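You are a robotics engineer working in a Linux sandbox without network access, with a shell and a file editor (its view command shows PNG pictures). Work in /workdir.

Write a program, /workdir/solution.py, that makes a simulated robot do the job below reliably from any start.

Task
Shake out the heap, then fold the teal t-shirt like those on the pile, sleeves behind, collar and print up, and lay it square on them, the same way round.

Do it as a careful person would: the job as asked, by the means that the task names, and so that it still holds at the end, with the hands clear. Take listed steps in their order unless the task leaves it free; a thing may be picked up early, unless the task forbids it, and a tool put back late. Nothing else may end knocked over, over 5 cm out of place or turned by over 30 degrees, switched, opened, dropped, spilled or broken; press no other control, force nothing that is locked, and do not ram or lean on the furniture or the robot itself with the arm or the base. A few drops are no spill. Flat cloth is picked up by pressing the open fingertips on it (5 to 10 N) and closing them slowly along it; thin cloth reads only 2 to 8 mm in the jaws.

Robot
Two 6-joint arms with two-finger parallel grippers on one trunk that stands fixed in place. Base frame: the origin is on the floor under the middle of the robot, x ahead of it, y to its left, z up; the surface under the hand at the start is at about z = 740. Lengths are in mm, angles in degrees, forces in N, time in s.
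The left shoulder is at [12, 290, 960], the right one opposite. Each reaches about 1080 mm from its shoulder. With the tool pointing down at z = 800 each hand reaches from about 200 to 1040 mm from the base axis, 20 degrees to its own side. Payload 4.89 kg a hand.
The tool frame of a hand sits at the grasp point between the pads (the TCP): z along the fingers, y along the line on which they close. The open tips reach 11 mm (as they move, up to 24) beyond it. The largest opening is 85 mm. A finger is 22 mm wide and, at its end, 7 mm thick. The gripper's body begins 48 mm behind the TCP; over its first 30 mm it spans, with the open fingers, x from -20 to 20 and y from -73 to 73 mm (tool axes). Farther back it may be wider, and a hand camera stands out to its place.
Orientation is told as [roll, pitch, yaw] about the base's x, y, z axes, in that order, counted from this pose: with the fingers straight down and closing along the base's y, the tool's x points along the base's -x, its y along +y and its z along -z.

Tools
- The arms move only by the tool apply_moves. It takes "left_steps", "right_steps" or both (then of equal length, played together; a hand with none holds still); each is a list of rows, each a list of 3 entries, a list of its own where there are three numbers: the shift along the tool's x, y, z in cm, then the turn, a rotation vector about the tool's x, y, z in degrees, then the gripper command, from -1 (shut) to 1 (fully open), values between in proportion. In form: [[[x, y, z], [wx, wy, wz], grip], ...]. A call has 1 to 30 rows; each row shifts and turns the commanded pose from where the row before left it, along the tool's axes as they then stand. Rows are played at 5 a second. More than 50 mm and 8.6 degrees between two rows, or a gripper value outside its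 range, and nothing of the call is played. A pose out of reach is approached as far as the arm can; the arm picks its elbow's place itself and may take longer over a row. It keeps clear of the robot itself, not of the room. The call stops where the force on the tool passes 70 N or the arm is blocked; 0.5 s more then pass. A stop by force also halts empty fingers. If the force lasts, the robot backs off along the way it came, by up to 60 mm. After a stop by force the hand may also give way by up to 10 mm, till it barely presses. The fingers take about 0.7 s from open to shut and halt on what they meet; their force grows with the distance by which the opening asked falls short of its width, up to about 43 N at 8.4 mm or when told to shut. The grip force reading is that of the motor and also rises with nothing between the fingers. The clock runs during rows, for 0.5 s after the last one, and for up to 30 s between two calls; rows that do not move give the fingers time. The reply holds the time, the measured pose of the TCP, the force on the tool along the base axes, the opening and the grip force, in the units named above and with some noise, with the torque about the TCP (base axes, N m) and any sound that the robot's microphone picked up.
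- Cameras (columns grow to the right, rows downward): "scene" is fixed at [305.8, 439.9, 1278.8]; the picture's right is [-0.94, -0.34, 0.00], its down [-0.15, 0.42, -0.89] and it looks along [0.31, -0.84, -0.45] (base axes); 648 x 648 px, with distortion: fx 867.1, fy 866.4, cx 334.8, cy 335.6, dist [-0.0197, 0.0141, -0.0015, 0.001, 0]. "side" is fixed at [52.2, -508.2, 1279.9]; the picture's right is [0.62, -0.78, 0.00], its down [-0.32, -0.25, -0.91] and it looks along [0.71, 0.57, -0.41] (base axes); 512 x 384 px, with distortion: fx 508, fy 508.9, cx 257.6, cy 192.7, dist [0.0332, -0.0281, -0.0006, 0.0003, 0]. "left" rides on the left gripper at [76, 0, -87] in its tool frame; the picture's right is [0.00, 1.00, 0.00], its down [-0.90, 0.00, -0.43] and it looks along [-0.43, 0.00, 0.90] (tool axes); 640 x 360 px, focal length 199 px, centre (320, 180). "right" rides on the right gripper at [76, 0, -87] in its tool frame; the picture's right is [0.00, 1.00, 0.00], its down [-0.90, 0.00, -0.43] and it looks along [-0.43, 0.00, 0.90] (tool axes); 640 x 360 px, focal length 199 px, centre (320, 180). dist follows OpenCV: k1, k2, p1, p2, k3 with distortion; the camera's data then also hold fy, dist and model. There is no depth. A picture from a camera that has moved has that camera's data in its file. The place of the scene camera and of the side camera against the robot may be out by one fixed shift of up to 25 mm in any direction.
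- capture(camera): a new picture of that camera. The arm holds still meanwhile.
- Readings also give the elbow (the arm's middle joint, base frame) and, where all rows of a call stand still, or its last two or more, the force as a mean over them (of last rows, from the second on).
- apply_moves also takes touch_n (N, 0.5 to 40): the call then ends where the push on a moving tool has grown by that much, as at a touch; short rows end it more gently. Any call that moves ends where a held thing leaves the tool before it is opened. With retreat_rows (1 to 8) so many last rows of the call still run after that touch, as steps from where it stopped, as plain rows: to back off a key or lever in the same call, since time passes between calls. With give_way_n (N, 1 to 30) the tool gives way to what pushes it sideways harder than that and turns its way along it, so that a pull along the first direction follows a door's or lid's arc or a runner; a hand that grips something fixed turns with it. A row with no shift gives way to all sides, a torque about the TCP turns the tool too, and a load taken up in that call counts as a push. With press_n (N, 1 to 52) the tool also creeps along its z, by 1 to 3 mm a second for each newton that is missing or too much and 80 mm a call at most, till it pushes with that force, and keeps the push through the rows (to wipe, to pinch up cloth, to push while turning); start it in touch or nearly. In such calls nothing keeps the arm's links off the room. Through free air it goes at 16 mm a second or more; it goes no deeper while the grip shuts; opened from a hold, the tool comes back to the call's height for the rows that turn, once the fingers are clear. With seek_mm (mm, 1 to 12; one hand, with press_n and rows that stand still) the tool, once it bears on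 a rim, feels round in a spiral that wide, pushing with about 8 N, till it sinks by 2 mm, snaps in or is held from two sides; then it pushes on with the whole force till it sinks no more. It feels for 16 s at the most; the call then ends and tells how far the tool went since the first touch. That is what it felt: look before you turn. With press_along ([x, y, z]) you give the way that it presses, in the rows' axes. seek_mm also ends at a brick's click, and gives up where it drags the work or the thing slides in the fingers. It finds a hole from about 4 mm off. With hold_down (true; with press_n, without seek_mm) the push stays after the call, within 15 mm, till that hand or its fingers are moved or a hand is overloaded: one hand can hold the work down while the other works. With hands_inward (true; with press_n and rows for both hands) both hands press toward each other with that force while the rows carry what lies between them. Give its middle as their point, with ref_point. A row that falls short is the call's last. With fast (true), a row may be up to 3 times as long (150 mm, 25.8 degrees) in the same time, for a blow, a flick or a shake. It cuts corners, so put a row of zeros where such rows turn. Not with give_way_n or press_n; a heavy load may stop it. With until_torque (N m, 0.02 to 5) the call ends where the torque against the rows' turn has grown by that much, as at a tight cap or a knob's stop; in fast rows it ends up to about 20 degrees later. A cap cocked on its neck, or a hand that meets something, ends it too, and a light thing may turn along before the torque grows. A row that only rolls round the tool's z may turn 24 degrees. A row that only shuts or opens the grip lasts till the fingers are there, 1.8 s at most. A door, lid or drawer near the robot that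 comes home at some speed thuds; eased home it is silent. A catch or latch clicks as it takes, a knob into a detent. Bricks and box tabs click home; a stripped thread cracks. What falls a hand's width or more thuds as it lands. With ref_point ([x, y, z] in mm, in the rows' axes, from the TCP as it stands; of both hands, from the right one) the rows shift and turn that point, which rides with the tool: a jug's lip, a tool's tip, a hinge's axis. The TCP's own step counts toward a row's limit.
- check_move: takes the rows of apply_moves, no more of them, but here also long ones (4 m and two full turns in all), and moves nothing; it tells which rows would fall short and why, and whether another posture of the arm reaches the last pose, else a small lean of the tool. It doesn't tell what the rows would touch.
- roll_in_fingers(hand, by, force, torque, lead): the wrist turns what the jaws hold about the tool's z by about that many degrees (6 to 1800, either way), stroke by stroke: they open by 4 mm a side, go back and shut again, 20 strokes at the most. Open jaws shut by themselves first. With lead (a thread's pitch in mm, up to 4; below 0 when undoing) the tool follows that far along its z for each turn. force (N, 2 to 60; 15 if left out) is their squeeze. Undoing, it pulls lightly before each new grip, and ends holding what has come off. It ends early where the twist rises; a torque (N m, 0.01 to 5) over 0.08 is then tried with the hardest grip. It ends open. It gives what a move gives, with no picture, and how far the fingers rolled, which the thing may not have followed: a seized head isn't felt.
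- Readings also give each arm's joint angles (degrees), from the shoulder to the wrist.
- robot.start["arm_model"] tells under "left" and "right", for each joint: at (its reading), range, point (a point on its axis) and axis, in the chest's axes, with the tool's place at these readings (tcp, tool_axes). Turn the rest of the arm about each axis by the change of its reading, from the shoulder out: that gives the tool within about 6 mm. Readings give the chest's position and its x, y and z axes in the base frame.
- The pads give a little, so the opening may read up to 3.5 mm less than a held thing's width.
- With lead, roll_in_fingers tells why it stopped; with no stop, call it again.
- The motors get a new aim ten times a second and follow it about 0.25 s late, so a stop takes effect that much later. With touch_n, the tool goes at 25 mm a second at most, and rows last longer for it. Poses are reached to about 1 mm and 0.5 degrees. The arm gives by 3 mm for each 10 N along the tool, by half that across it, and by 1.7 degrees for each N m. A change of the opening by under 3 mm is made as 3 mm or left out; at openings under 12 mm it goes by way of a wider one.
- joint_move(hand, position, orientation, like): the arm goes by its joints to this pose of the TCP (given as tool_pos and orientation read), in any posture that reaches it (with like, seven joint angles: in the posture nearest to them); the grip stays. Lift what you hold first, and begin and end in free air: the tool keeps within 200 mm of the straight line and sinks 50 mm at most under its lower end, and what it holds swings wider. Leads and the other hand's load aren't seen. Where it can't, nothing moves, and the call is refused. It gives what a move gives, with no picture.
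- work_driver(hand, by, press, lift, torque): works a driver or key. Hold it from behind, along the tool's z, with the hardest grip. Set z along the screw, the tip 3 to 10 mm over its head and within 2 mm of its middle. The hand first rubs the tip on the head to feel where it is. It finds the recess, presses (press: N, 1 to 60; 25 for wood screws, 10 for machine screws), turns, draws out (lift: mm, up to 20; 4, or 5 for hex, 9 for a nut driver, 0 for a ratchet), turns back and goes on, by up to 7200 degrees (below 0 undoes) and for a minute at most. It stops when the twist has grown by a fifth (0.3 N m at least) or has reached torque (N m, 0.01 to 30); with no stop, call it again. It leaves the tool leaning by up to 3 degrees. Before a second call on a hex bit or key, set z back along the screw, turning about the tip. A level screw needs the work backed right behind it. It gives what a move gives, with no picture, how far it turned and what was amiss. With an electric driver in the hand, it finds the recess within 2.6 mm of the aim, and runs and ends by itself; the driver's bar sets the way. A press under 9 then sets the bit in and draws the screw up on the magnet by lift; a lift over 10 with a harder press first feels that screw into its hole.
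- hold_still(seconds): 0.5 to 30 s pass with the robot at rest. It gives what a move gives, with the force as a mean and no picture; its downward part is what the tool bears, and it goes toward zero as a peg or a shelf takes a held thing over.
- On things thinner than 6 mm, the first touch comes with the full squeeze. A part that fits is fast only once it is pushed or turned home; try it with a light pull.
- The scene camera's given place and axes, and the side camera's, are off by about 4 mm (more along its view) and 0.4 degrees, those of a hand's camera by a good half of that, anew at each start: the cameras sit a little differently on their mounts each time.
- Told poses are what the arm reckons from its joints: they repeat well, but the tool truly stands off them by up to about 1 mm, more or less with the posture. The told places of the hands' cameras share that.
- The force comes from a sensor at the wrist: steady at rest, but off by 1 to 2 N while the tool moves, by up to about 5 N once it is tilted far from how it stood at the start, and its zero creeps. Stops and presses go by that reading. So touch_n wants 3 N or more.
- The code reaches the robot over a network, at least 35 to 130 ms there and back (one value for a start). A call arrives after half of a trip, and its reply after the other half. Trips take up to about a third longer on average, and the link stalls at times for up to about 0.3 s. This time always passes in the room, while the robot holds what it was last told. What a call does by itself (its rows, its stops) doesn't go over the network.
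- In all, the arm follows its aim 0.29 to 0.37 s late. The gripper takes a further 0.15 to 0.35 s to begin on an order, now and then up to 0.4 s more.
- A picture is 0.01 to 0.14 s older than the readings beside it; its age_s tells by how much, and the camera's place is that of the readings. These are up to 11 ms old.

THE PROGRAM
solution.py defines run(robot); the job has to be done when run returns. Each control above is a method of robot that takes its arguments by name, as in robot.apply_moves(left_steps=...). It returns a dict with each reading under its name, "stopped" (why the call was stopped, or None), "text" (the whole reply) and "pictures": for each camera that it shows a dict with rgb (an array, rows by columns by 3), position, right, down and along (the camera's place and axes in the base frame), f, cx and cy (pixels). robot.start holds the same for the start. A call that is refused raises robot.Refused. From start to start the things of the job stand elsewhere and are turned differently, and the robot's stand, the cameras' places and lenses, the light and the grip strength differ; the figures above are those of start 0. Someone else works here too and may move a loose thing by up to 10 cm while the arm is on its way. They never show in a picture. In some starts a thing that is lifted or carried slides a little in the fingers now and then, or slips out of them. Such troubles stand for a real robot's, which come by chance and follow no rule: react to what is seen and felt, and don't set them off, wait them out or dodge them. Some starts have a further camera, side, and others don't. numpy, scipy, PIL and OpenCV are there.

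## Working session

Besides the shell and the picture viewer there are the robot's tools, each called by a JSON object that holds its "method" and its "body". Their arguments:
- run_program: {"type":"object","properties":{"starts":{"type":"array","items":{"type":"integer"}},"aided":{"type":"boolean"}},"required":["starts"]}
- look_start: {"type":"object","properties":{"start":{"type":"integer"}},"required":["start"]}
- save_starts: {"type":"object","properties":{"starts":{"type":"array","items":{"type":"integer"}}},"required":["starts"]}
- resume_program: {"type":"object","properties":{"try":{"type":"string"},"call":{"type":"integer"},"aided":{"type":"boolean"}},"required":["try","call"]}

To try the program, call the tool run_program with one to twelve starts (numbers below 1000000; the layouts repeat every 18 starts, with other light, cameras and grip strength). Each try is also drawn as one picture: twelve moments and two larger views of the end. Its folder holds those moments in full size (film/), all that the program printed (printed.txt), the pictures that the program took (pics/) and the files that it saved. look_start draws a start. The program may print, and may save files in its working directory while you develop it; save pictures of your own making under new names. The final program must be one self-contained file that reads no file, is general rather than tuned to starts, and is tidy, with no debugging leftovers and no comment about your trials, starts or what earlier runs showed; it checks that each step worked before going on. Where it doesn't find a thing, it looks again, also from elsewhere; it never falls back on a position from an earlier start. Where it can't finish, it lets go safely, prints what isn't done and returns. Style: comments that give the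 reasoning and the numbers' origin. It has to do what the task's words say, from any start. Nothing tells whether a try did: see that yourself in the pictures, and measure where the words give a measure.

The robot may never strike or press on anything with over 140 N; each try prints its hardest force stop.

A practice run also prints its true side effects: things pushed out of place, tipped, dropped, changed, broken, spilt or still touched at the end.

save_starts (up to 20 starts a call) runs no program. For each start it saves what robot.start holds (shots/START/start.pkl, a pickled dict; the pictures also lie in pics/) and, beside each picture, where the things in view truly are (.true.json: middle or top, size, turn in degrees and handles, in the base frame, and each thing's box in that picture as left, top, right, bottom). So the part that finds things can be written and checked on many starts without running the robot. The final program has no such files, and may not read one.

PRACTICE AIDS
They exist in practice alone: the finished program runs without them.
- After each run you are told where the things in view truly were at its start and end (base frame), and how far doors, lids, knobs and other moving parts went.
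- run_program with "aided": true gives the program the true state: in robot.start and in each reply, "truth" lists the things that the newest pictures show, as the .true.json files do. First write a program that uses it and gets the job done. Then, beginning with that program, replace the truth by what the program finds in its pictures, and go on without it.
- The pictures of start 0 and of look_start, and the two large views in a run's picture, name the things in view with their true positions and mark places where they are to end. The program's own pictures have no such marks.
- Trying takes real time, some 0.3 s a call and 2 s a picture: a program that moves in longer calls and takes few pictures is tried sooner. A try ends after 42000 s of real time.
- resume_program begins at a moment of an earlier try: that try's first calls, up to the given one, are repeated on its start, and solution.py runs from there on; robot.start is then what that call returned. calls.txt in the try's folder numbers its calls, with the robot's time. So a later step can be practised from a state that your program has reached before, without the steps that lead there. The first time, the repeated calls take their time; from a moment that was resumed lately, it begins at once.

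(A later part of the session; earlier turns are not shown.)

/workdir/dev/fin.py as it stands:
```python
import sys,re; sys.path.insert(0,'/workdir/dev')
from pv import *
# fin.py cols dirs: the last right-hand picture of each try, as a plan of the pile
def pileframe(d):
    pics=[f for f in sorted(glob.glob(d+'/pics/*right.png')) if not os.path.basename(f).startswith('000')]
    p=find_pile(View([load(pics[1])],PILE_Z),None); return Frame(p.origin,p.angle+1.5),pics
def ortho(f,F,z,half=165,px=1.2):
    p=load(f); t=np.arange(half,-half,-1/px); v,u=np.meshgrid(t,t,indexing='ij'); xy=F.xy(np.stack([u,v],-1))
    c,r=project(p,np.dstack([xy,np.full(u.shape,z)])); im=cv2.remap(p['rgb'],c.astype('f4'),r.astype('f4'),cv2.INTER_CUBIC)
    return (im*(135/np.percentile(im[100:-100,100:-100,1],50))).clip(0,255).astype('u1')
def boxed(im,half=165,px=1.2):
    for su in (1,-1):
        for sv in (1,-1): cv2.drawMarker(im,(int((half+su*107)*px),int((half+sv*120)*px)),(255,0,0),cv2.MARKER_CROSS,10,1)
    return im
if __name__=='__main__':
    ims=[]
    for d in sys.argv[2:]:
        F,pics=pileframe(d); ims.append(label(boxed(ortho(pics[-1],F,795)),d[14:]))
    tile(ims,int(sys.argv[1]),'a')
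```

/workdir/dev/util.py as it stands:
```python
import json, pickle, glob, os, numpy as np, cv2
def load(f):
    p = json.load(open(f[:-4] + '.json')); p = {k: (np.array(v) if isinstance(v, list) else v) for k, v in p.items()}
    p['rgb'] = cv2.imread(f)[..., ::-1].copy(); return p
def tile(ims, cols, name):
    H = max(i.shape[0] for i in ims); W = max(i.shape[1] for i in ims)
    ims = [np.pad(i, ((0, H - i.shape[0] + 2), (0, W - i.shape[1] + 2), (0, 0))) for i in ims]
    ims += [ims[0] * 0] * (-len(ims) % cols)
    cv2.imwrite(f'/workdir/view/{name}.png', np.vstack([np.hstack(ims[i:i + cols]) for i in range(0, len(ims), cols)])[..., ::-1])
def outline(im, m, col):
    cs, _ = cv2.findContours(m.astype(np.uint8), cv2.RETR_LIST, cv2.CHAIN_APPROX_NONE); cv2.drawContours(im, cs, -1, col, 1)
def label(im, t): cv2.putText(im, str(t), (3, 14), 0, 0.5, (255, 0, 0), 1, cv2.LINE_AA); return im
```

View /workdir/view/a.png

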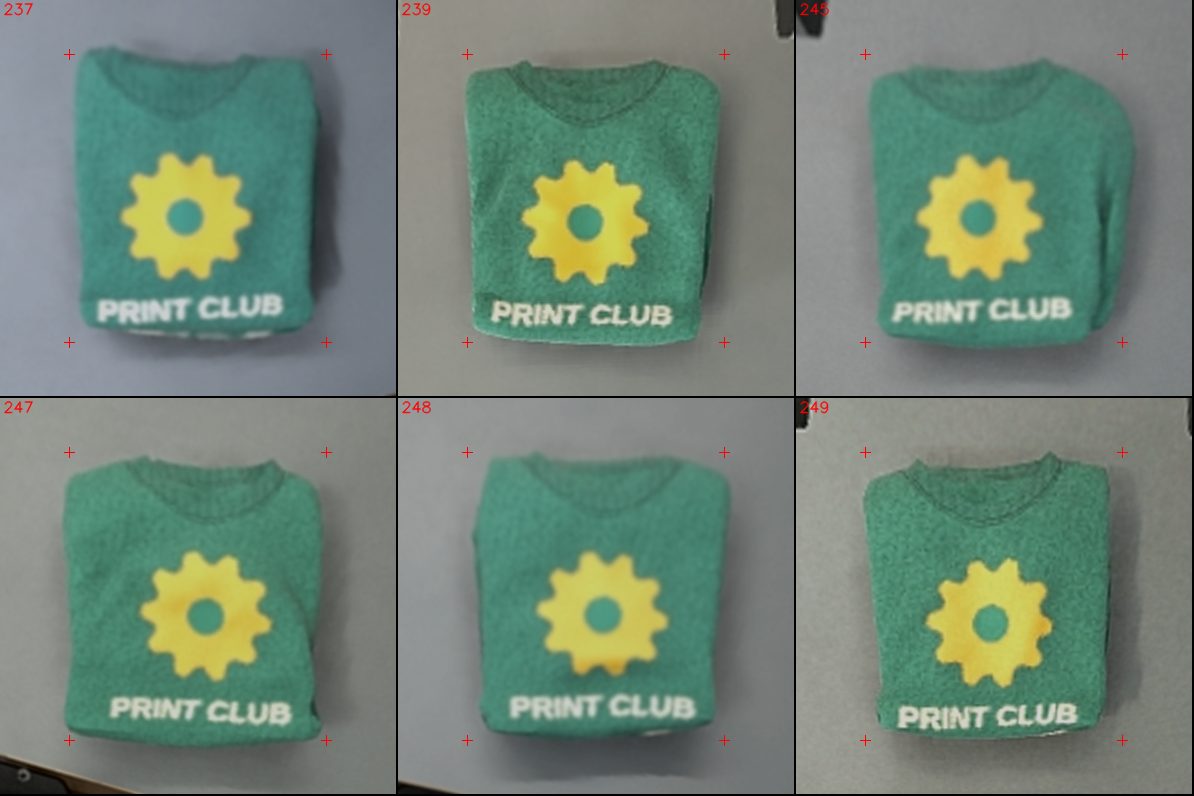

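View /workdir/runs/035_start245/film.png

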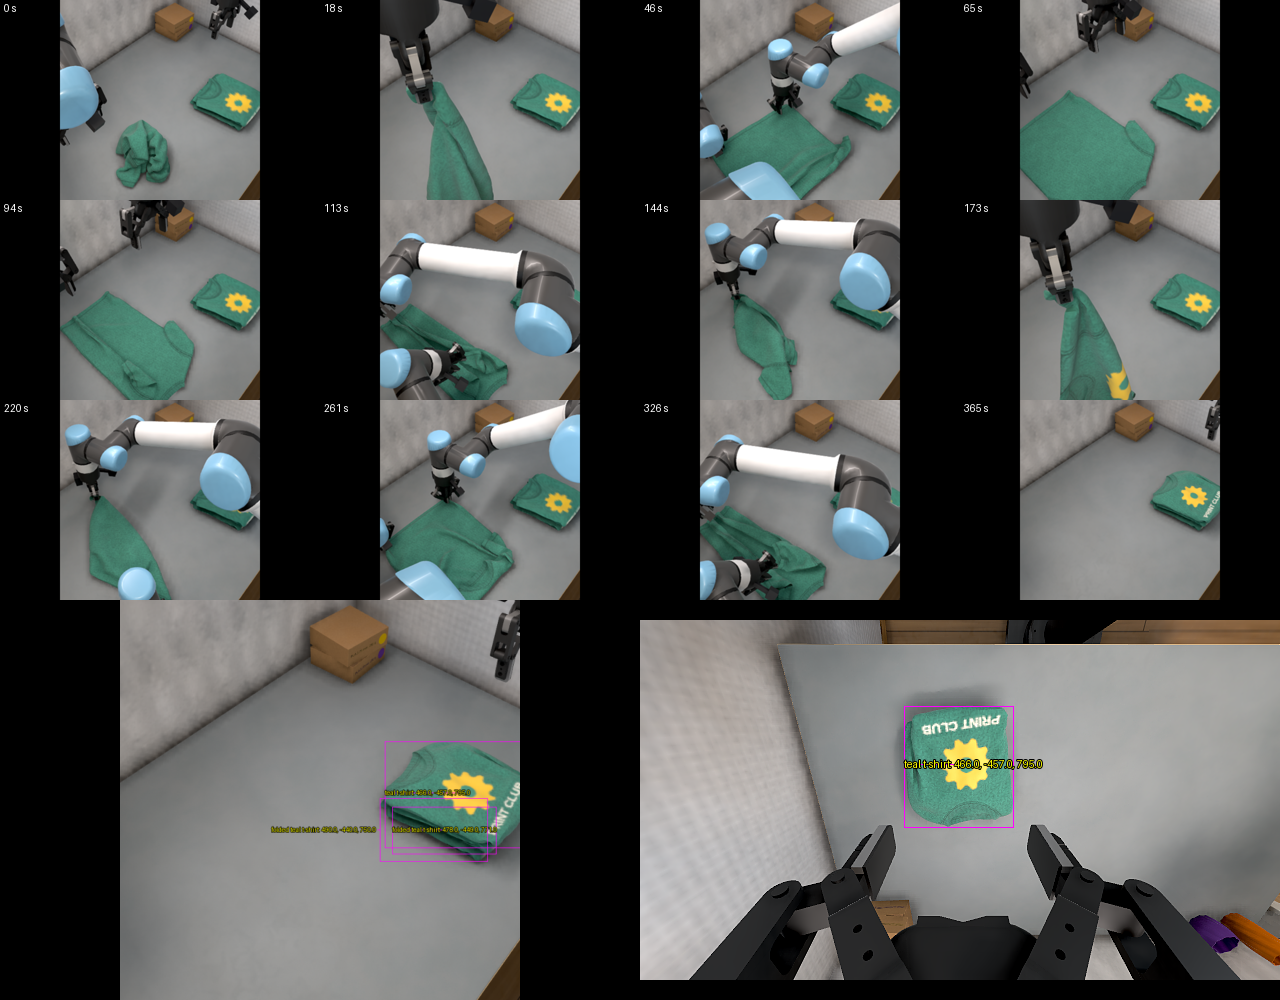

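View /workdir/runs/035_start247/film.png

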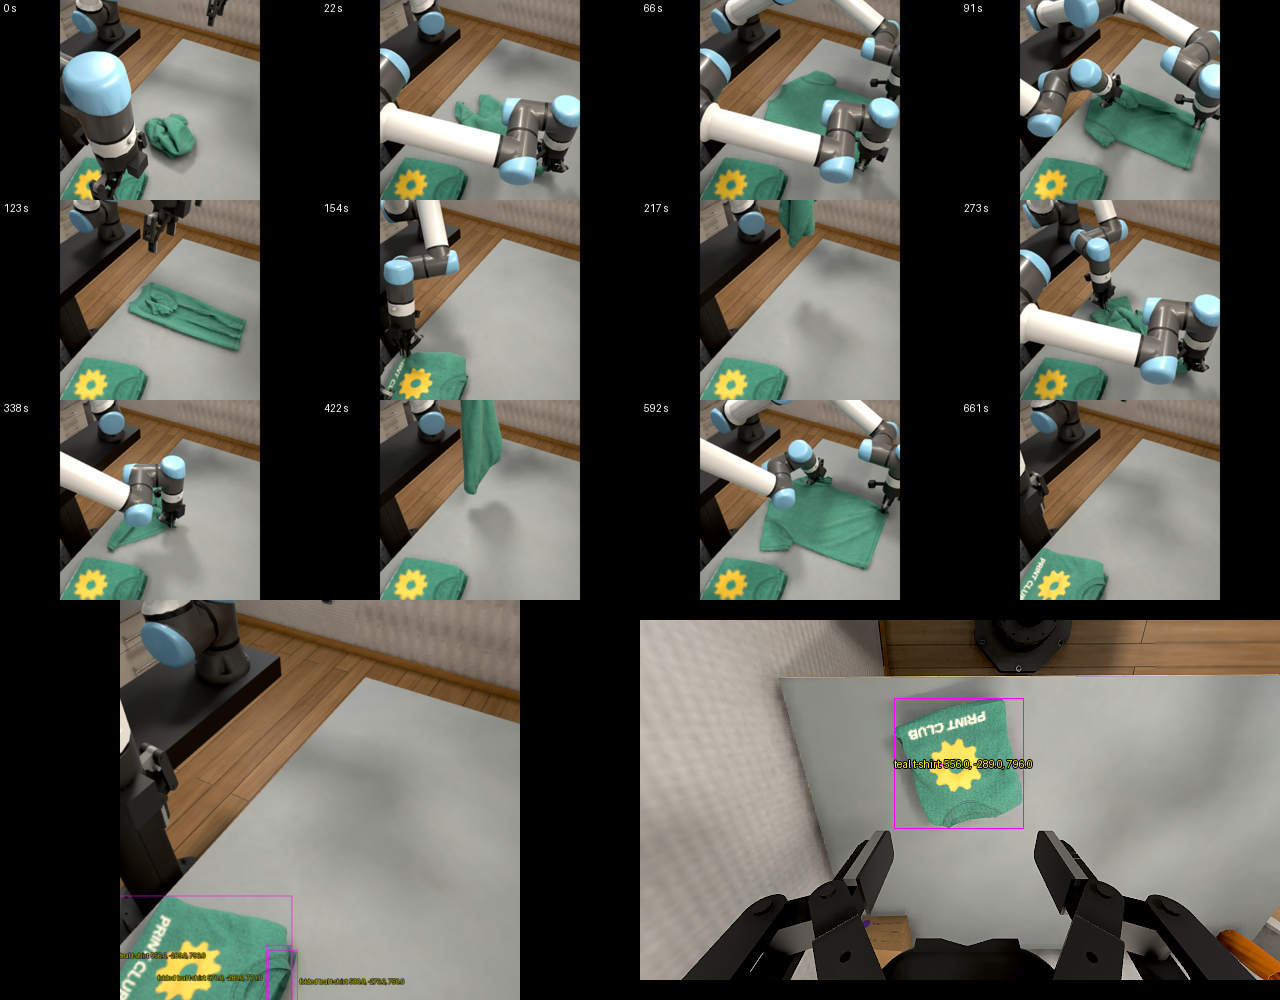

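```bash
cd /workdir && cat dev/seq.py; ls runs/035_start245/pics | grep png | tr '\n' ' '; echo; ls runs/035_start247/pics | grep png | tr '\n' ' '; echo; ls runs/035_start245/film; cat dev/pv.py
```

```text
import sys,re; sys.path.insert(0,'/workdir/dev')
from pv import *
# seq.py cols scale dirs: the two-handed plan views in order
ims=[]; sc=float(sys.argv[2]); cols=int(sys.argv[1])
for d in sys.argv[3:]:
    log=open(d+'/log.txt').read(); near=float(re.findall(r'^near (\S+)',log,re.M)[0]); mid=float(re.findall(r'middle (\S+)',log)[0])
    fs=sorted(glob.glob(d+'/v*.png'))
    for f,nx in zip(fs,fs[1:]+['']):
        if ('strip' in f or 'strip' in nx or 'end' in f) and not os.environ.get('STRIP'): continue
        im=cv2.imread(f)[...,::-1]; a=to_cell((near+620,mid+float(os.environ.get('L',340)))).astype(int); b=to_cell((near-30,mid-340)).astype(int)
        ims.append(label(cv2.resize(im[a[1]:b[1],a[0]:b[0]],None,fx=sc,fy=sc,interpolation=cv2.INTER_AREA),d[14:]+' '+f.split('/')[-1][1:3]))
tile(ims,cols,'a')
000_left.png 000_right.png 000_scene.png 000_side.png 002_left.png 003_right.png 006_right.png 009_right.png 020_left.png 030_left.png 031_right.png 045_left.png 046_right.png 061_left.png 062_right.png 076_left.png 077_right.png 082_left.png 083_right.png 085_right.png 088_right.png 099_left.png 109_left.png 110_right.png 119_left.png 129_left.png 130_right.png 139_left.png 149_left.png 150_right.png 159_left.png 160_right.png 172_left.png 173_right.png 185_left.png 186_right.png 199_left.png 200_right.png 206_right.png 209_right.png 211_left.png 212_right.png 222_right.png 
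000_left.png 000_right.png 000_scene.png 000_side.png 002_left.png 003_right.png 005_right.png 009_right.png 020_left.png 031_left.png 032_right.png 045_left.png 046_right.png 061_left.png 062_right.png 077_left.png 078_right.png 086_right.png 088_right.png 090_left.png 091_right.png 102_right.png 113_right.png 117_left.png 118_right.png 131_left.png 132_right.png 136_right.png 145_left.png 153_left.png 154_right.png 158_right.png 167_left.png 176_left.png 177_right.png 179_left.png 181_right.png 190_left.png 199_left.png 200_right.png 209_left.png 218_left.png 219_right.png 228_left.png 237_left.png 238_right.png 247_left.png 256_left.png 257_right.png 266_left.png 274_left.png 275_right.png 284_left.png 293_left.png 294_right.png 302_left.png 303_right.png 314_left.png 315_right.png 327_left.png 328_right.png 339_left.png 341_right.png 347_right.png 349_right.png 351_left.png 352_right.png 362_right.png 
00_0s.png
01_18s.png
02_46s.png
03_65s.png
04_94s.png
05_113s.png
06_144s.png
07_173s.png
08_220s.png
09_261s.png
10_326s.png
11_365s.png
import sys,re; sys.path.insert(0,'/workdir/dev')
from util import *
exec(open('/workdir/dev/see.py').read()); exec(open('/workdir/dev/shape.py').read())
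def plan(f, F, z, sc=1.6, R=170):
    pic = load(f); V,U=np.meshgrid(np.arange(R,-R,-1/sc),np.arange(R,-R,-1/sc),indexing='ij')
    xy=F.xy(np.dstack([U,V])); u,v=project(pic,np.dstack([xy,np.full(U.shape,z)]))
    im=cv2.remap(pic['rgb'],u.astype('f4'),v.astype('f4'),cv2.INTER_CUBIC); o=im.copy()
    for g,c in ((0,(255,255,0)),(25,(255,0,0))):
        cv2.rectangle(o,(int((R-107.5-g)*sc),int((R-122-g)*sc)),(int((R+107.5+g)*sc),int((R+122+g)*sc)),c,1)
    return cv2.addWeighted(im,.5,o,.5,0)
if __name__=='__main__':
    F=Frame((457,-426),-17)
    tile([plan('runs/008_start3/pics/005_right.png',F,779),plan('runs/009_start3/pics/091_right.png',F,792),plan('runs/009_start3/pics/091_right.png',F,805)],3,'a')
```

```bash
cd /workdir && cat > dev/z245.py <<'E'
from fl import *
d='runs/035_start245'
F,pics=pileframe(d)
def grid(im,half=150,px=2.2):
    o=im.copy()
    for t in range(-140,141,20):
        p=int((half-t)*px); cv2.line(o,(p,0),(p,im.shape[0]),(255,255,255),1); cv2.line(o,(0,p),(im.shape[1],p),(255,255,255),1)
    im=cv2.addWeighted(im,.85,o,.15,0)
    for t in range(-140,141,20):
        p=int((half-t)*px); cv2.putText(im,str(t),(p-12,im.shape[0]-5),0,.35,(255,255,0)); cv2.putText(im,str(t),(0,p+4),0,.35,(255,255,0))
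    return im
ims=[label(grid(ortho(d+'/pics/209_right.png',F,780,150,2.2)),'bare pile z780'),label(grid(ortho(d+'/pics/222_right.png',F,795,150,2.2)),'end z795')]
tile(ims,2,'a')
E
python3 dev/z245.py; python3 - <<'E'
import cv2,numpy as np
d='/workdir/runs/035_start245/pics/'
ims=[]
for n in ('076_left','172_left','185_left','199_left','211_left'):
    im=cv2.imread(d+n+'.png')[0:300,70:470]; im=cv2.resize(im,None,fx=1.15,fy=1.15,interpolation=cv2.INTER_CUBIC); cv2.putText(im,'245 '+n,(3,15),0,.5,(0,0,255)); ims.append(im)
f=cv2.imread('/workdir/runs/035_start245/film/11_365s.png'); f=f[180:480,248:648]; ims.append(cv2.resize(f,ims[0].shape[1::-1]))
d='/workdir/runs/035_start247/pics/'
for n in ('077_left','102_right','113_right'):
    im=cv2.imread(d+n+'.png')[0:300,70:470]; im=cv2.resize(im,None,fx=1.15,fy=1.15,interpolation=cv2.INTER_CUBIC); cv2.putText(im,'247 '+n,(3,15),0,.5,(0,0,255)); ims.append(im)
cv2.imwrite('/workdir/view/b.png',np.vstack([np.hstack(ims[i:i+3]) for i in (0,3,6)]))
E
```

```text
(no output)
```

View /workdir/view/a.png

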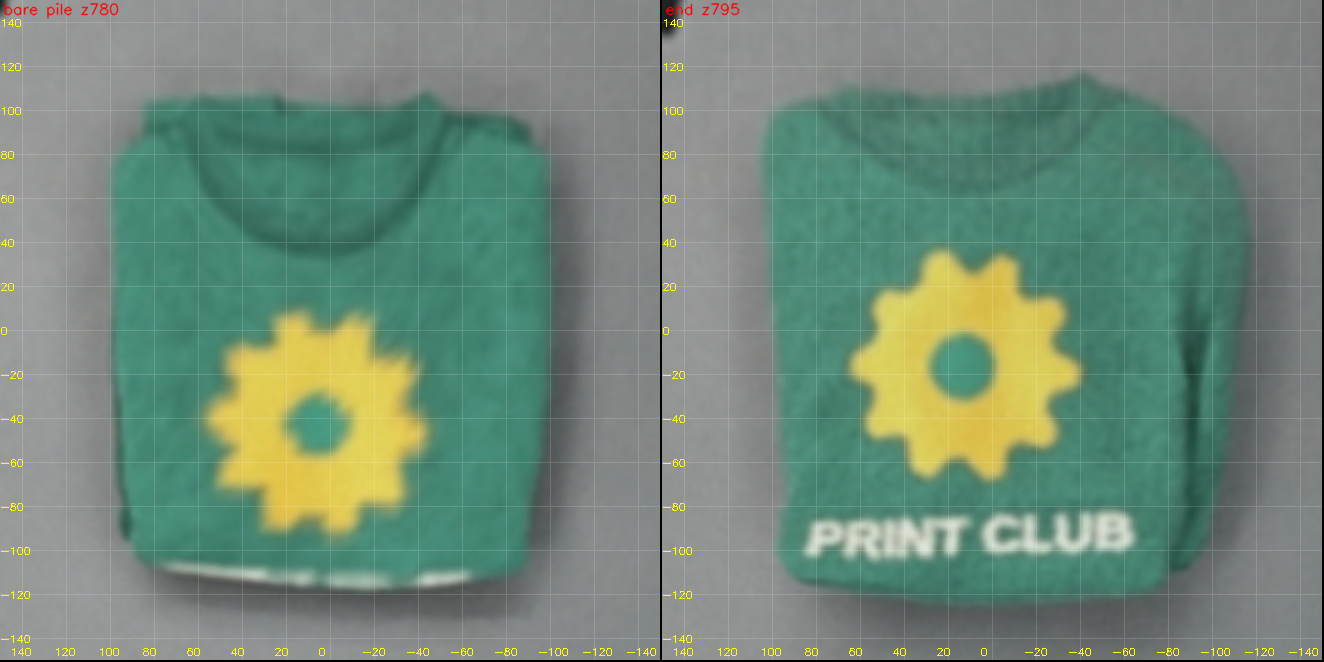

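View /workdir/view/b.png

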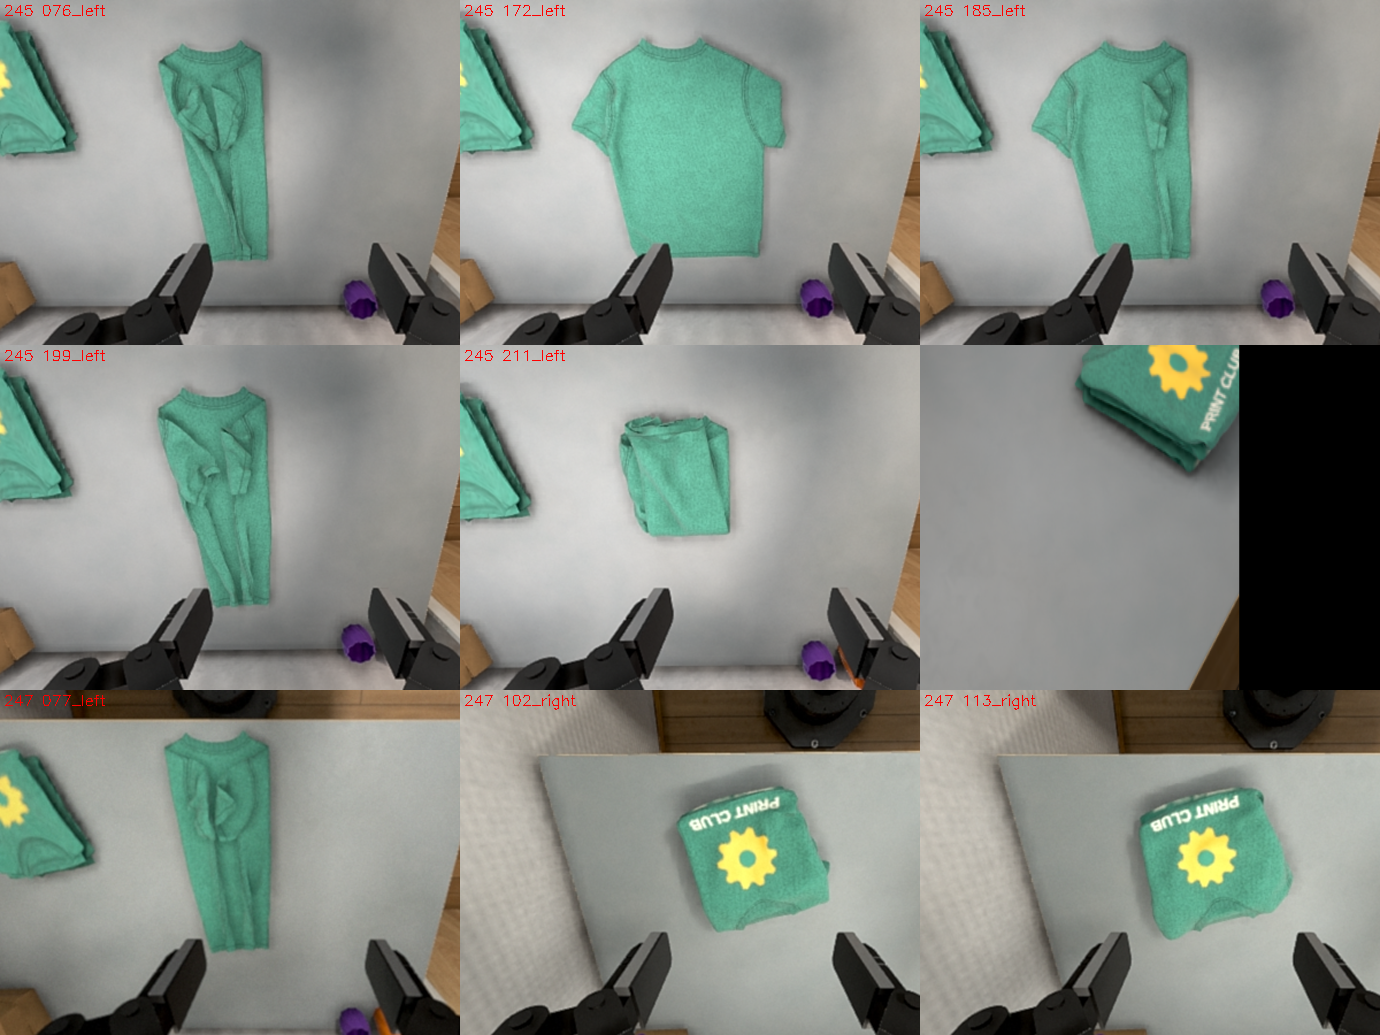

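```bash
cd /workdir; for b in 030 032 033 034 035; do echo batch $b; stat -c '%y' dev/final_$b.py 2>/dev/null | cut -c1-19; for d in runs/${b}_start*; do echo "  $(stat -c '%y' $d/pics/000_left.png | cut -c12-19) -> $(stat -c '%y' $d/film.png | cut -c12-19) $(tail -1 $d/calls.txt) ${d#runs/}"; done | sort; done; nproc; sed -n 1,330p solution.py
```

```text
batch 030
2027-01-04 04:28:51
  00:00:00 -> 00:00:00 292 623.3 s capture 030_start163
  00:00:00 -> 00:00:00 564 1221.8 s capture 030_start167
  00:00:00 -> 00:00:00 603 1306.9 s apply_moves 030_start179
  00:00:00 -> 00:00:00 80 152.0 s capture 030_start178
  00:00:00 -> 00:00:00 80 153.6 s capture 030_start168
  00:00:00 -> 00:00:00 80 154.8 s capture 030_start171
  00:00:00 -> 00:00:00 80 155.6 s capture 030_start165
  00:00:00 -> 00:00:00 80 159.1 s capture 030_start162
  00:00:00 -> 00:00:00 80 161.4 s capture 030_start174
  00:00:00 -> 00:00:00 80 163.6 s capture 030_start173
  00:00:00 -> 00:00:00 80 163.6 s capture 030_start175
  00:00:00 -> 00:00:00 90 175.5 s capture 030_start172
batch 032
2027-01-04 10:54:09
  00:00:00 -> 00:00:00 314 671.8 s capture 032_start206
  00:00:00 -> 00:00:00 80 148.1 s capture 032_start208
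  00:00:00 -> 00:00:00 80 149.6 s capture 032_start205
  00:00:00 -> 00:00:00 80 155.8 s capture 032_start210
  00:00:00 -> 00:00:00 80 156.8 s capture 032_start214
  00:00:00 -> 00:00:00 80 158.9 s capture 032_start203
  00:00:00 -> 00:00:00 80 158.9 s capture 032_start213
  00:00:00 -> 00:00:00 80 161.7 s capture 032_start202
  00:00:00 -> 00:00:00 80 162.3 s capture 032_start200
  00:00:00 -> 00:00:00 80 163.2 s capture 032_start215
  00:00:00 -> 00:00:00 80 164.3 s capture 032_start212
  00:00:00 -> 00:00:00 80 168.0 s capture 032_start199
batch 033
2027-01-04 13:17:50
  00:00:00 -> 00:00:00 106 223.0 s capture 033_start231
  00:00:00 -> 00:00:00 80 144.5 s capture 033_start222
  00:00:00 -> 00:00:00 80 147.3 s capture 033_start221
  00:00:00 -> 00:00:00 80 154.4 s capture 033_start229
  00:00:00 -> 00:00:00 80 155.2 s capture 033_start224
  00:00:00 -> 00:00:00 80 158.3 s capture 033_start227
  00:00:00 -> 00:00:00 80 158.5 s capture 033_start226
  00:00:00 -> 00:00:00 80 161.0 s capture 033_start219
  00:00:00 -> 00:00:00 80 162.5 s capture 033_start220
  00:00:00 -> 00:00:00 80 163.5 s capture 033_start225
  00:00:00 -> 00:00:00 80 169.0 s capture 033_start216
  00:00:00 -> 00:00:00 83 161.5 s capture 033_start233
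batch 034
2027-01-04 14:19:42
  00:00:00 -> 00:00:00 80 150.1 s capture 034_start240
  00:00:00 -> 00:00:00 80 152.9 s capture 034_start251
  00:00:00 -> 00:00:00 80 153.1 s capture 034_start236
  00:00:00 -> 00:00:00 80 154.0 s capture 034_start235
  00:00:00 -> 00:00:00 80 154.0 s capture 034_start244
  00:00:00 -> 00:00:00 80 156.2 s capture 034_start243
  00:00:00 -> 00:00:00 80 157.1 s capture 034_start241
  00:00:00 -> 00:00:00 80 157.5 s capture 034_start238
  00:00:00 -> 00:00:00 80 159.1 s capture 034_start242
  00:00:00 -> 00:00:00 80 159.6 s capture 034_start246
  00:00:00 -> 00:00:00 80 163.0 s capture 034_start250
  00:00:00 -> 00:00:00 91 187.4 s capture 034_start234
batch 035
  00:00:00 -> 00:00:00 185 365.4 s capture 035_start245
  00:00:00 -> 00:00:00 314 661.1 s capture 035_start247
  00:00:00 -> 00:00:00 80 141.4 s capture 035_start237
  00:00:00 -> 00:00:00 80 155.5 s capture 035_start239
  00:00:00 -> 00:00:00 80 157.9 s capture 035_start249
  00:00:00 -> 00:00:00 80 159.3 s capture 035_start248
2
"""Shake out the heaped t-shirt, fold it like those on the pile and lay it square on them.

1. Shake out. The shirt is hung by a loose end, then by that end and the one farthest from it, then by its two
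   hem corners. Laid down from there it lies flat, print down, with the collar toward the robot. It is looked at
   each time that it lies; where it has fallen otherwise, it is next taken by the shoulders, a sleeve or a free end.
2. Fold. Each side goes onto the back together with its sleeve; then the hem is brought to the collar.
3. Stack. The packet is lifted by its fold and laid on the pile, loose ends first. That turns it over, so that
   collar and print are up and the collar points away from the robot.

All is measured with the hand cameras, which are the best calibrated and can be brought right over the cloth.
Lengths are in mm and angles in degrees, in the robot's base frame; a heading counts from x toward y.
"""
from collections import namedtuple

import cv2
import numpy as np
from scipy import ndimage
from scipy.spatial.transform import Rotation

# ---------------------------------------------------------------------------------------------------------------
# Seeing: the pictures are redrawn as one plan of the table, on which cloth is told by its colour.

TABLE_Z = 740.0
CELL = 2.0                        # about one pixel of a hand camera from 400 mm up
X_FAR, Y_LEFT = 1300.0, 900.0     # the plan covers all that the arms can reach
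GRID_X, GRID_Y = np.meshgrid(np.arange(X_FAR, 100, -CELL), np.arange(Y_LEFT, -1000, -CELL), indexing='ij')
GRID = np.stack([GRID_X, GRID_Y], -1)
# The pixels of a hand camera that its own open fingers cover.
OWN_FINGERS = np.array([(0, 360), (0, 345), (115, 272), (165, 260), (225, 205), (262, 205), (262, 262), (250, 314),
                        (390, 314), (380, 262), (380, 205), (418, 205), (478, 260), (528, 272), (640, 345),
                        (640, 360)], np.int32)


def unit(degrees):
    return np.array([np.cos(np.radians(degrees)), np.sin(np.radians(degrees))])


def heading(vector):
    return float(np.degrees(np.arctan2(vector[1], vector[0])))


def wrap(degrees, period=360.0):
    return (degrees + period / 2) % period - period / 2


def to_cell(xy):
    xy = np.asarray(xy, float)
    return np.stack([(Y_LEFT - xy[..., 1]) / CELL, (X_FAR - xy[..., 0]) / CELL], -1)


def from_cell(cell):
    cell = np.asarray(cell, float)
    return np.stack([X_FAR - cell[..., 1] * CELL, Y_LEFT - cell[..., 0] * CELL], -1)


def disc(radius):
    n = 2 * int(round(radius / CELL)) + 1
    return cv2.getStructuringElement(cv2.MORPH_ELLIPSE, (n, n))


def grow(mask, mm):
    return cv2.distanceTransform((~mask).astype(np.uint8), cv2.DIST_L2, 5) * CELL <= mm


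def area(mask):
    return mask.sum() * CELL ** 2


def filled(polygon):
    return cv2.fillPoly(np.zeros(GRID_X.shape, np.uint8), [np.round(to_cell(polygon)).astype(np.int32)], 1) > 0


def hull(mask):
    return filled(cv2.convexHull(GRID[mask].astype(np.float32))[:, 0])


def pieces(mask, least):
    """The connected parts of a mask that cover at least so many mm2, the largest first."""
    labels, _ = ndimage.label(mask)
    sizes = np.bincount(labels.ravel())[1:] * CELL ** 2
    return [labels == i + 1 for i in np.argsort(-sizes) if sizes[i] >= least]


def project(picture, points):
    rays = points - picture['position']
    scale = picture['f'] / np.maximum(rays @ picture['along'], 1e-3)
    return picture['cx'] + scale * (rays @ picture['right']), picture['cy'] + scale * (rays @ picture['down'])


def balanced(picture):
    """The picture without its colour cast. The table is grey, and fills most of the rows above the fingers."""
    rgb = picture['rgb'].astype(np.float32) + 1
    level = rgb.mean(-1)
    grey = (np.ptp(rgb, axis=-1) < 0.3 * level) & (level > 60) & (level < 245)
    grey[210:] = False
    cast = np.median(rgb[grey] / level[grey][:, None], axis=0) if grey.sum() > 500 else np.ones(3)
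    return (rgb / cast).astype(np.float32)


class View:
    """A plan of the level z; each spot is taken from the nearest camera that sees it."""

    def __init__(self, pictures, z=TABLE_Z + 4):
        points = np.dstack([GRID, np.full(GRID_X.shape, z)])
        self.rgb = np.zeros(points.shape, np.float32)
        nearest = np.full(GRID_X.shape, np.inf)
        for picture in pictures:
            columns, rows = (a.astype(np.float32) for a in project(picture, points))
            clear = np.ones(picture['rgb'].shape[:2], np.uint8)
            cv2.fillPoly(clear, [OWN_FINGERS], 0)
            clear[[0, -1]] = clear[:, [0, -1]] = 0
            away = np.linalg.norm(points - picture['position'], axis=-1)
            take = (cv2.remap(clear, columns, rows, cv2.INTER_NEAREST) > 0) & (away < nearest)
            self.rgb[take] = cv2.remap(balanced(picture), columns, rows, cv2.INTER_LINEAR)[take]
            nearest[take] = away[take]
        self.seen = np.isfinite(nearest)
        r, g, b = np.moveaxis(cv2.GaussianBlur(self.rgb, (0, 0), 0.7) + 1, -1, 0)
        # Ratios hold in any light. Green over red is 0.3 on teal and 0 on grey, so a blurred edge lies halfway.
        self.teal = self.seen & ((g - r) / (g + r) > 0.15) & (g > 0.98 * b) & (g > 22)
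        # Green over blue is 0.08 on teal and at least 0.2 on the yellow print, even where that is overexposed.
        # (g - b) / (r - b) is at least 0.7 on the print and 0.5 on wood and cardboard.
        warm = ((g - b) / (g + b) > 0.13) & (r > 0.85 * g)
        self.yellow = self.seen & warm & (g - b > 0.62 * (r - b)) & grow(self.teal, 25)
        self.grey = self.seen & (np.ptp([r, g, b], axis=0) < 0.2 * g) & (g > 45)
        cloth = cv2.morphologyEx((self.teal | self.yellow).astype(np.uint8), cv2.MORPH_OPEN, disc(2))
        self.cloth = ndimage.binary_fill_holes(cloth)

    def gears(self):
        """The middles of the printed gears of which at least half shows (a whole one covers 7000 mm2)."""
        return [GRID[gear].mean(0) for gear in pieces(ndimage.binary_fill_holes(self.yellow), 3500)]

    def shading(self, region, fine, coarse):
        """By what share each spot of a region is brighter than those round it, in details of fine to coarse mm."""
        weight, field = region.astype(np.float32), np.zeros(region.shape)
        sums = np.dstack([np.log(self.rgb[..., 1] + 1) * weight, weight])
        spot, around = (np.divide(*cv2.GaussianBlur(sums, (0, 0), mm / CELL)[region].T) for mm in (fine, coarse))
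        field[region] = spot - around
        return field

    def creasing(self, region):
        """By what share the brightness of the unprinted cloth in a region varies over 3 to 12 mm, a crease's size."""
        plain = region & ~grow(~self.teal, 8)
        return float(np.std(self.shading(plain, 3, 12)[plain]))


# ---------------------------------------------------------------------------------------------------------------
# Shapes: the outlines of the flat and of the folded shirt, and how they are found in a plan.

class Frame:
    """A place on the table: v runs along its heading and u to the left of that."""

    def __init__(self, origin, angle):
        self.origin, self.angle = np.asarray(origin, float), float(angle)
        self.axes = np.array([unit(angle + 90), unit(angle)])

    def xy(self, uv):
        return self.origin + np.asarray(uv, float) @ self.axes

    def uv(self, xy):
        return (np.asarray(xy, float) - self.origin) @ self.axes.T


class Pattern:
    """A symmetric outline, given as the named parts of its half with u > 0 and sampled every 12 mm."""

    def __init__(self, half):
        whole = [(name, side, np.array(line, float)[::side] * [side, 1])
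                 for side in (1, -1) for name, line in half[::side]]
        self.corners = np.vstack([line for _, _, line in whole])
        self.area = cv2.contourArea(self.corners.astype(np.float32))
        samples = []
        for name, side, line in whole:
            for start, step in zip(line, np.diff(line, axis=0)):
                n = max(1, round(np.linalg.norm(step) / 12))
                outward = np.array([step[1], -step[0]]) / np.linalg.norm(step)
                samples += [(start + (i + 0.5) / n * step, outward, name, side) for i in range(n)]
        self.points, self.normals, self.names, self.sides = (np.array(column) for column in zip(*samples))


# The garment's own measures. Flat, v runs from the collar to the hem; folded, from the fold to the collar.
TEE = Pattern([('collar', [(0, 17), (30, 13), (55, 0)]),
               ('shoulder', [(55, 0), (75, 15), (149, 45)]),
               ('sleeve', [(149, 45), (198, 70), (273, 123), (217, 215), (179, 204)]),
               ('side', [(179, 204), (177, 481)]),
               ('hem', [(177, 481), (0, 481)])])
FOLDED = Pattern([('fold', [(0, -113), (99, -110)]),
                  ('side', [(99, -110), (101, 105)]),
                  ('top', [(101, 105), (0, 108)])])
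GEAR = np.array([4.0, -43.0])     # the middle of the print on a folded shirt
PILE_Z = TABLE_Z + 39             # the pile's top: two folded shirts


def border(mask):
    lines, _ = cv2.findContours(mask.astype(np.uint8), cv2.RETR_EXTERNAL, cv2.CHAIN_APPROX_NONE)
    return from_cell(max(lines, key=len)[:, 0])


def sample(field, xy):
    return ndimage.map_coordinates(field, np.moveaxis(to_cell(xy), -1, 0)[::-1], order=1, mode='nearest')


class Fit(Frame):
    """Where a pattern lies best on a piece of cloth, of which parts may be turned in.

    anchor is (uv, xy): a point of the pattern and where that is known to lie.
    Places and turns are complex numbers here, so that many guesses are refined at once.
    """

    def __init__(self, mask, pattern, anchor=None):
        inside = mask.astype(np.uint8)
        outer, inner = (cv2.distanceTransform(part, cv2.DIST_L2, 5) for part in (1 - inside, inside))
        field = CELL * (outer - inner + inside - 0.5)       # distance from the cloth's edge, negative on the cloth
        rim = border(mask) @ [1, 1j]
        points, normals = pattern.points @ [1j, 1], pattern.normals @ [1j, 1]

        # Each guess lays one point of the pattern on one point of the rim, edge along edge.
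        along = np.roll(rim, -8) - np.roll(rim, 8)
        turn = (-1j * along / np.maximum(abs(along), 1e-6))[::6, None] / normals[::3]
        shift = rim[::6, None] - turn * points[::3]
        miss = abs(shift + turn * (anchor[0] @ [1j, 1]) - anchor[1] @ [1, 1j]) if anchor else np.zeros(turn.shape)
        likely = miss <= max(25, miss.min())
        turn, shift = turn[likely][:, None], shift[likely][:, None]

        def match(tolerance, every=1):
            """A point counts where the cloth's edge is near it and runs the same way."""
            p, n = shift + turn * points[::every], turn * normals[::every]
            before, behind = (sample(field, np.stack([q.real, q.imag], -1)) for q in (p + 6 * n, p - 6 * n))
            gap = (before + behind) / 2
            return np.clip((before - behind) / 10, 0, 1) ** 2 * np.exp(-(gap / tolerance) ** 2), gap, p, n

        # The best guesses are refined by damped least squares; a turn counts as the shift that it makes at 200 mm.
        best = np.argsort(-match(14, 2)[0].sum(1))[:120]
        turn, shift = turn[best], shift[best]
        for tolerance in (25, 20, 15, 12, 10, 8, 8, 8):
            weight, gap, p, n = match(tolerance)
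            slope = np.stack([n.real, n.imag, ((p - shift).conj() * n).imag / 200], -1)
            normal = np.einsum('hp,hpi,hpj->hij', weight, slope, slope) + 0.3 * np.eye(3)
            step = -np.linalg.solve(normal, np.einsum('hp,hpi->hi', weight * gap, slope)[..., None])
            shift, turn = shift + step[:, 0] + 1j * step[:, 1], turn * np.exp(1j * step[:, 2] / 200)

        # Cloth can be missing from the pattern but can hardly lie outside it, so that share of the rim counts against.
        weight = match(10)[0]
        corners = pattern.corners[:, ::-1].astype(np.float32)
        spill = np.array([np.mean([cv2.pointPolygonTest(corners, (q.real, q.imag), True) < -20 for q in guess])
                          for guess in (rim[::12] - shift) / turn])
        best = np.argmax(weight.mean(1) - 0.5 * spill)
        super().__init__([shift[best, 0].real, shift[best, 0].imag], np.degrees(np.angle(turn[best, 0])))
        self.pattern, self.weight, self.spill = pattern, weight[best], spill[best]

    def share(self):
        """The share of the pattern's outline that the cloth's edge follows."""
        return float(self.weight.mean())

    def shares(self, name):
        """The same for one part of the outline, on each side of the pattern; the poorer side comes first."""
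        part = self.pattern.names == name
        return sorted(self.weight[part & (self.pattern.sides == side)].mean() for side in (1, -1))


class Outline:
    """The edges of a piece of cloth, measured in a frame."""

    def __init__(self, mask, frame):
        self.uv = frame.uv(border(mask))

    def extreme(self, axis, sign, at):
        """The median over five neighbouring cuts, so that a small notch or tip doesn't count."""
        cuts = [self.uv[abs(self.uv[:, 1 - axis] - (at + shift)) < 2.5, axis] for shift in (-8, -4, 0, 4, 8)]
        found = [(sign * cut).max() for cut in cuts if len(cut)]
        if not found:
            raise Trouble('a part of the shirt is not where it belongs')
        return sign * float(np.median(found))

    def side(self, sign, v):
        return self.extreme(0, sign, v)

    def end(self, sign, u):
        return self.extreme(1, sign, u)

    def collar(self):
        """The u midway between the two tips of a flat shirt's collar, which stand out some 55 mm to each side."""
        halves = [self.uv[abs(self.uv[:, 0] - u) < 28] for u in (55, -55)]
        return float(np.mean([half[half[:, 1] < half[:, 1].min() + 4, 0].mean() for half in halves]))

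    def side_line(self, sign, v0, v1):
        """One side as a straight line, u over v."""
        rows = np.arange(v0, v1, 16.0)
        return np.polynomial.Polynomial.fit(rows, [self.side(sign, v) for v in rows], 1).convert()


def loose_end(mask, shoulder, within=np.inf):
    """The spot and the heading of the part that stands out most from a heap: the one with the least cloth round it.

    It is looked for up to 1020 mm from the shoulder, as far as a hand can pinch, and within so many mm of the far end.
    """
    rim, cloth = border(mask), GRID[mask]
    away = np.linalg.norm(rim - shoulder[:2], axis=1)
    rim = rim[away <= max(1020, away.min())]
    rim = rim[rim[:, 0] > rim[:, 0].max() - within]
    crowd = sum(cv2.filter2D(mask.astype(np.float32), -1, disc(r) / disc(r).sum()) for r in (50, 80))
    lobe = cloth[np.linalg.norm(cloth - rim[np.argmin(sample(crowd, rim))], axis=1) < 75]
    outward = heading(lobe.mean(0) - cloth.mean(0))
    reach = lobe @ unit(outward)
    return lobe[reach > reach.max() - 35].mean(0), outward


def far_hem(mask):
    """The frame and the half length of the cloth's far edge, if that is straight, square and about as long as a hem."""
    cloth = GRID[mask]
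    left, right = (cloth[np.argmax(cloth @ unit(aslant))] for aslant in (45, -45))
    edge, half = Frame((left + right) / 2, wrap(heading(left - right) - 90)), np.linalg.norm(left - right) / 2
    band = filled(edge.xy([(half, 0), (half, -200), (-half, -200), (-half, 0)]))
    if 125 < half < 195 and mask[band].mean() > 0.92 and edge.uv(cloth)[:, 1].max() < 35:
        return edge, half
    return None


def onto_cloth(mask, xy):
    """The spot nearest to xy that lies half a finger's width and a little more inside the cloth."""
    cloth = GRID[~grow(~mask, 14)]
    return cloth[np.argmin(np.linalg.norm(cloth - xy, axis=1))]


def find_pile(view, last):
    """The pile is the cloth round a gear that fits the folded outline; the gear also tells which way round it lies.

    last is its frame as it was last seen, if it has been. Nobody moves it by over 100 mm, so a gear that lies much
    farther off belongs to the loose shirt.
    """
    fits = [Fit(view.cloth & (np.linalg.norm(GRID - gear, axis=-1) < 230), FOLDED, anchor=(GEAR, gear))
```

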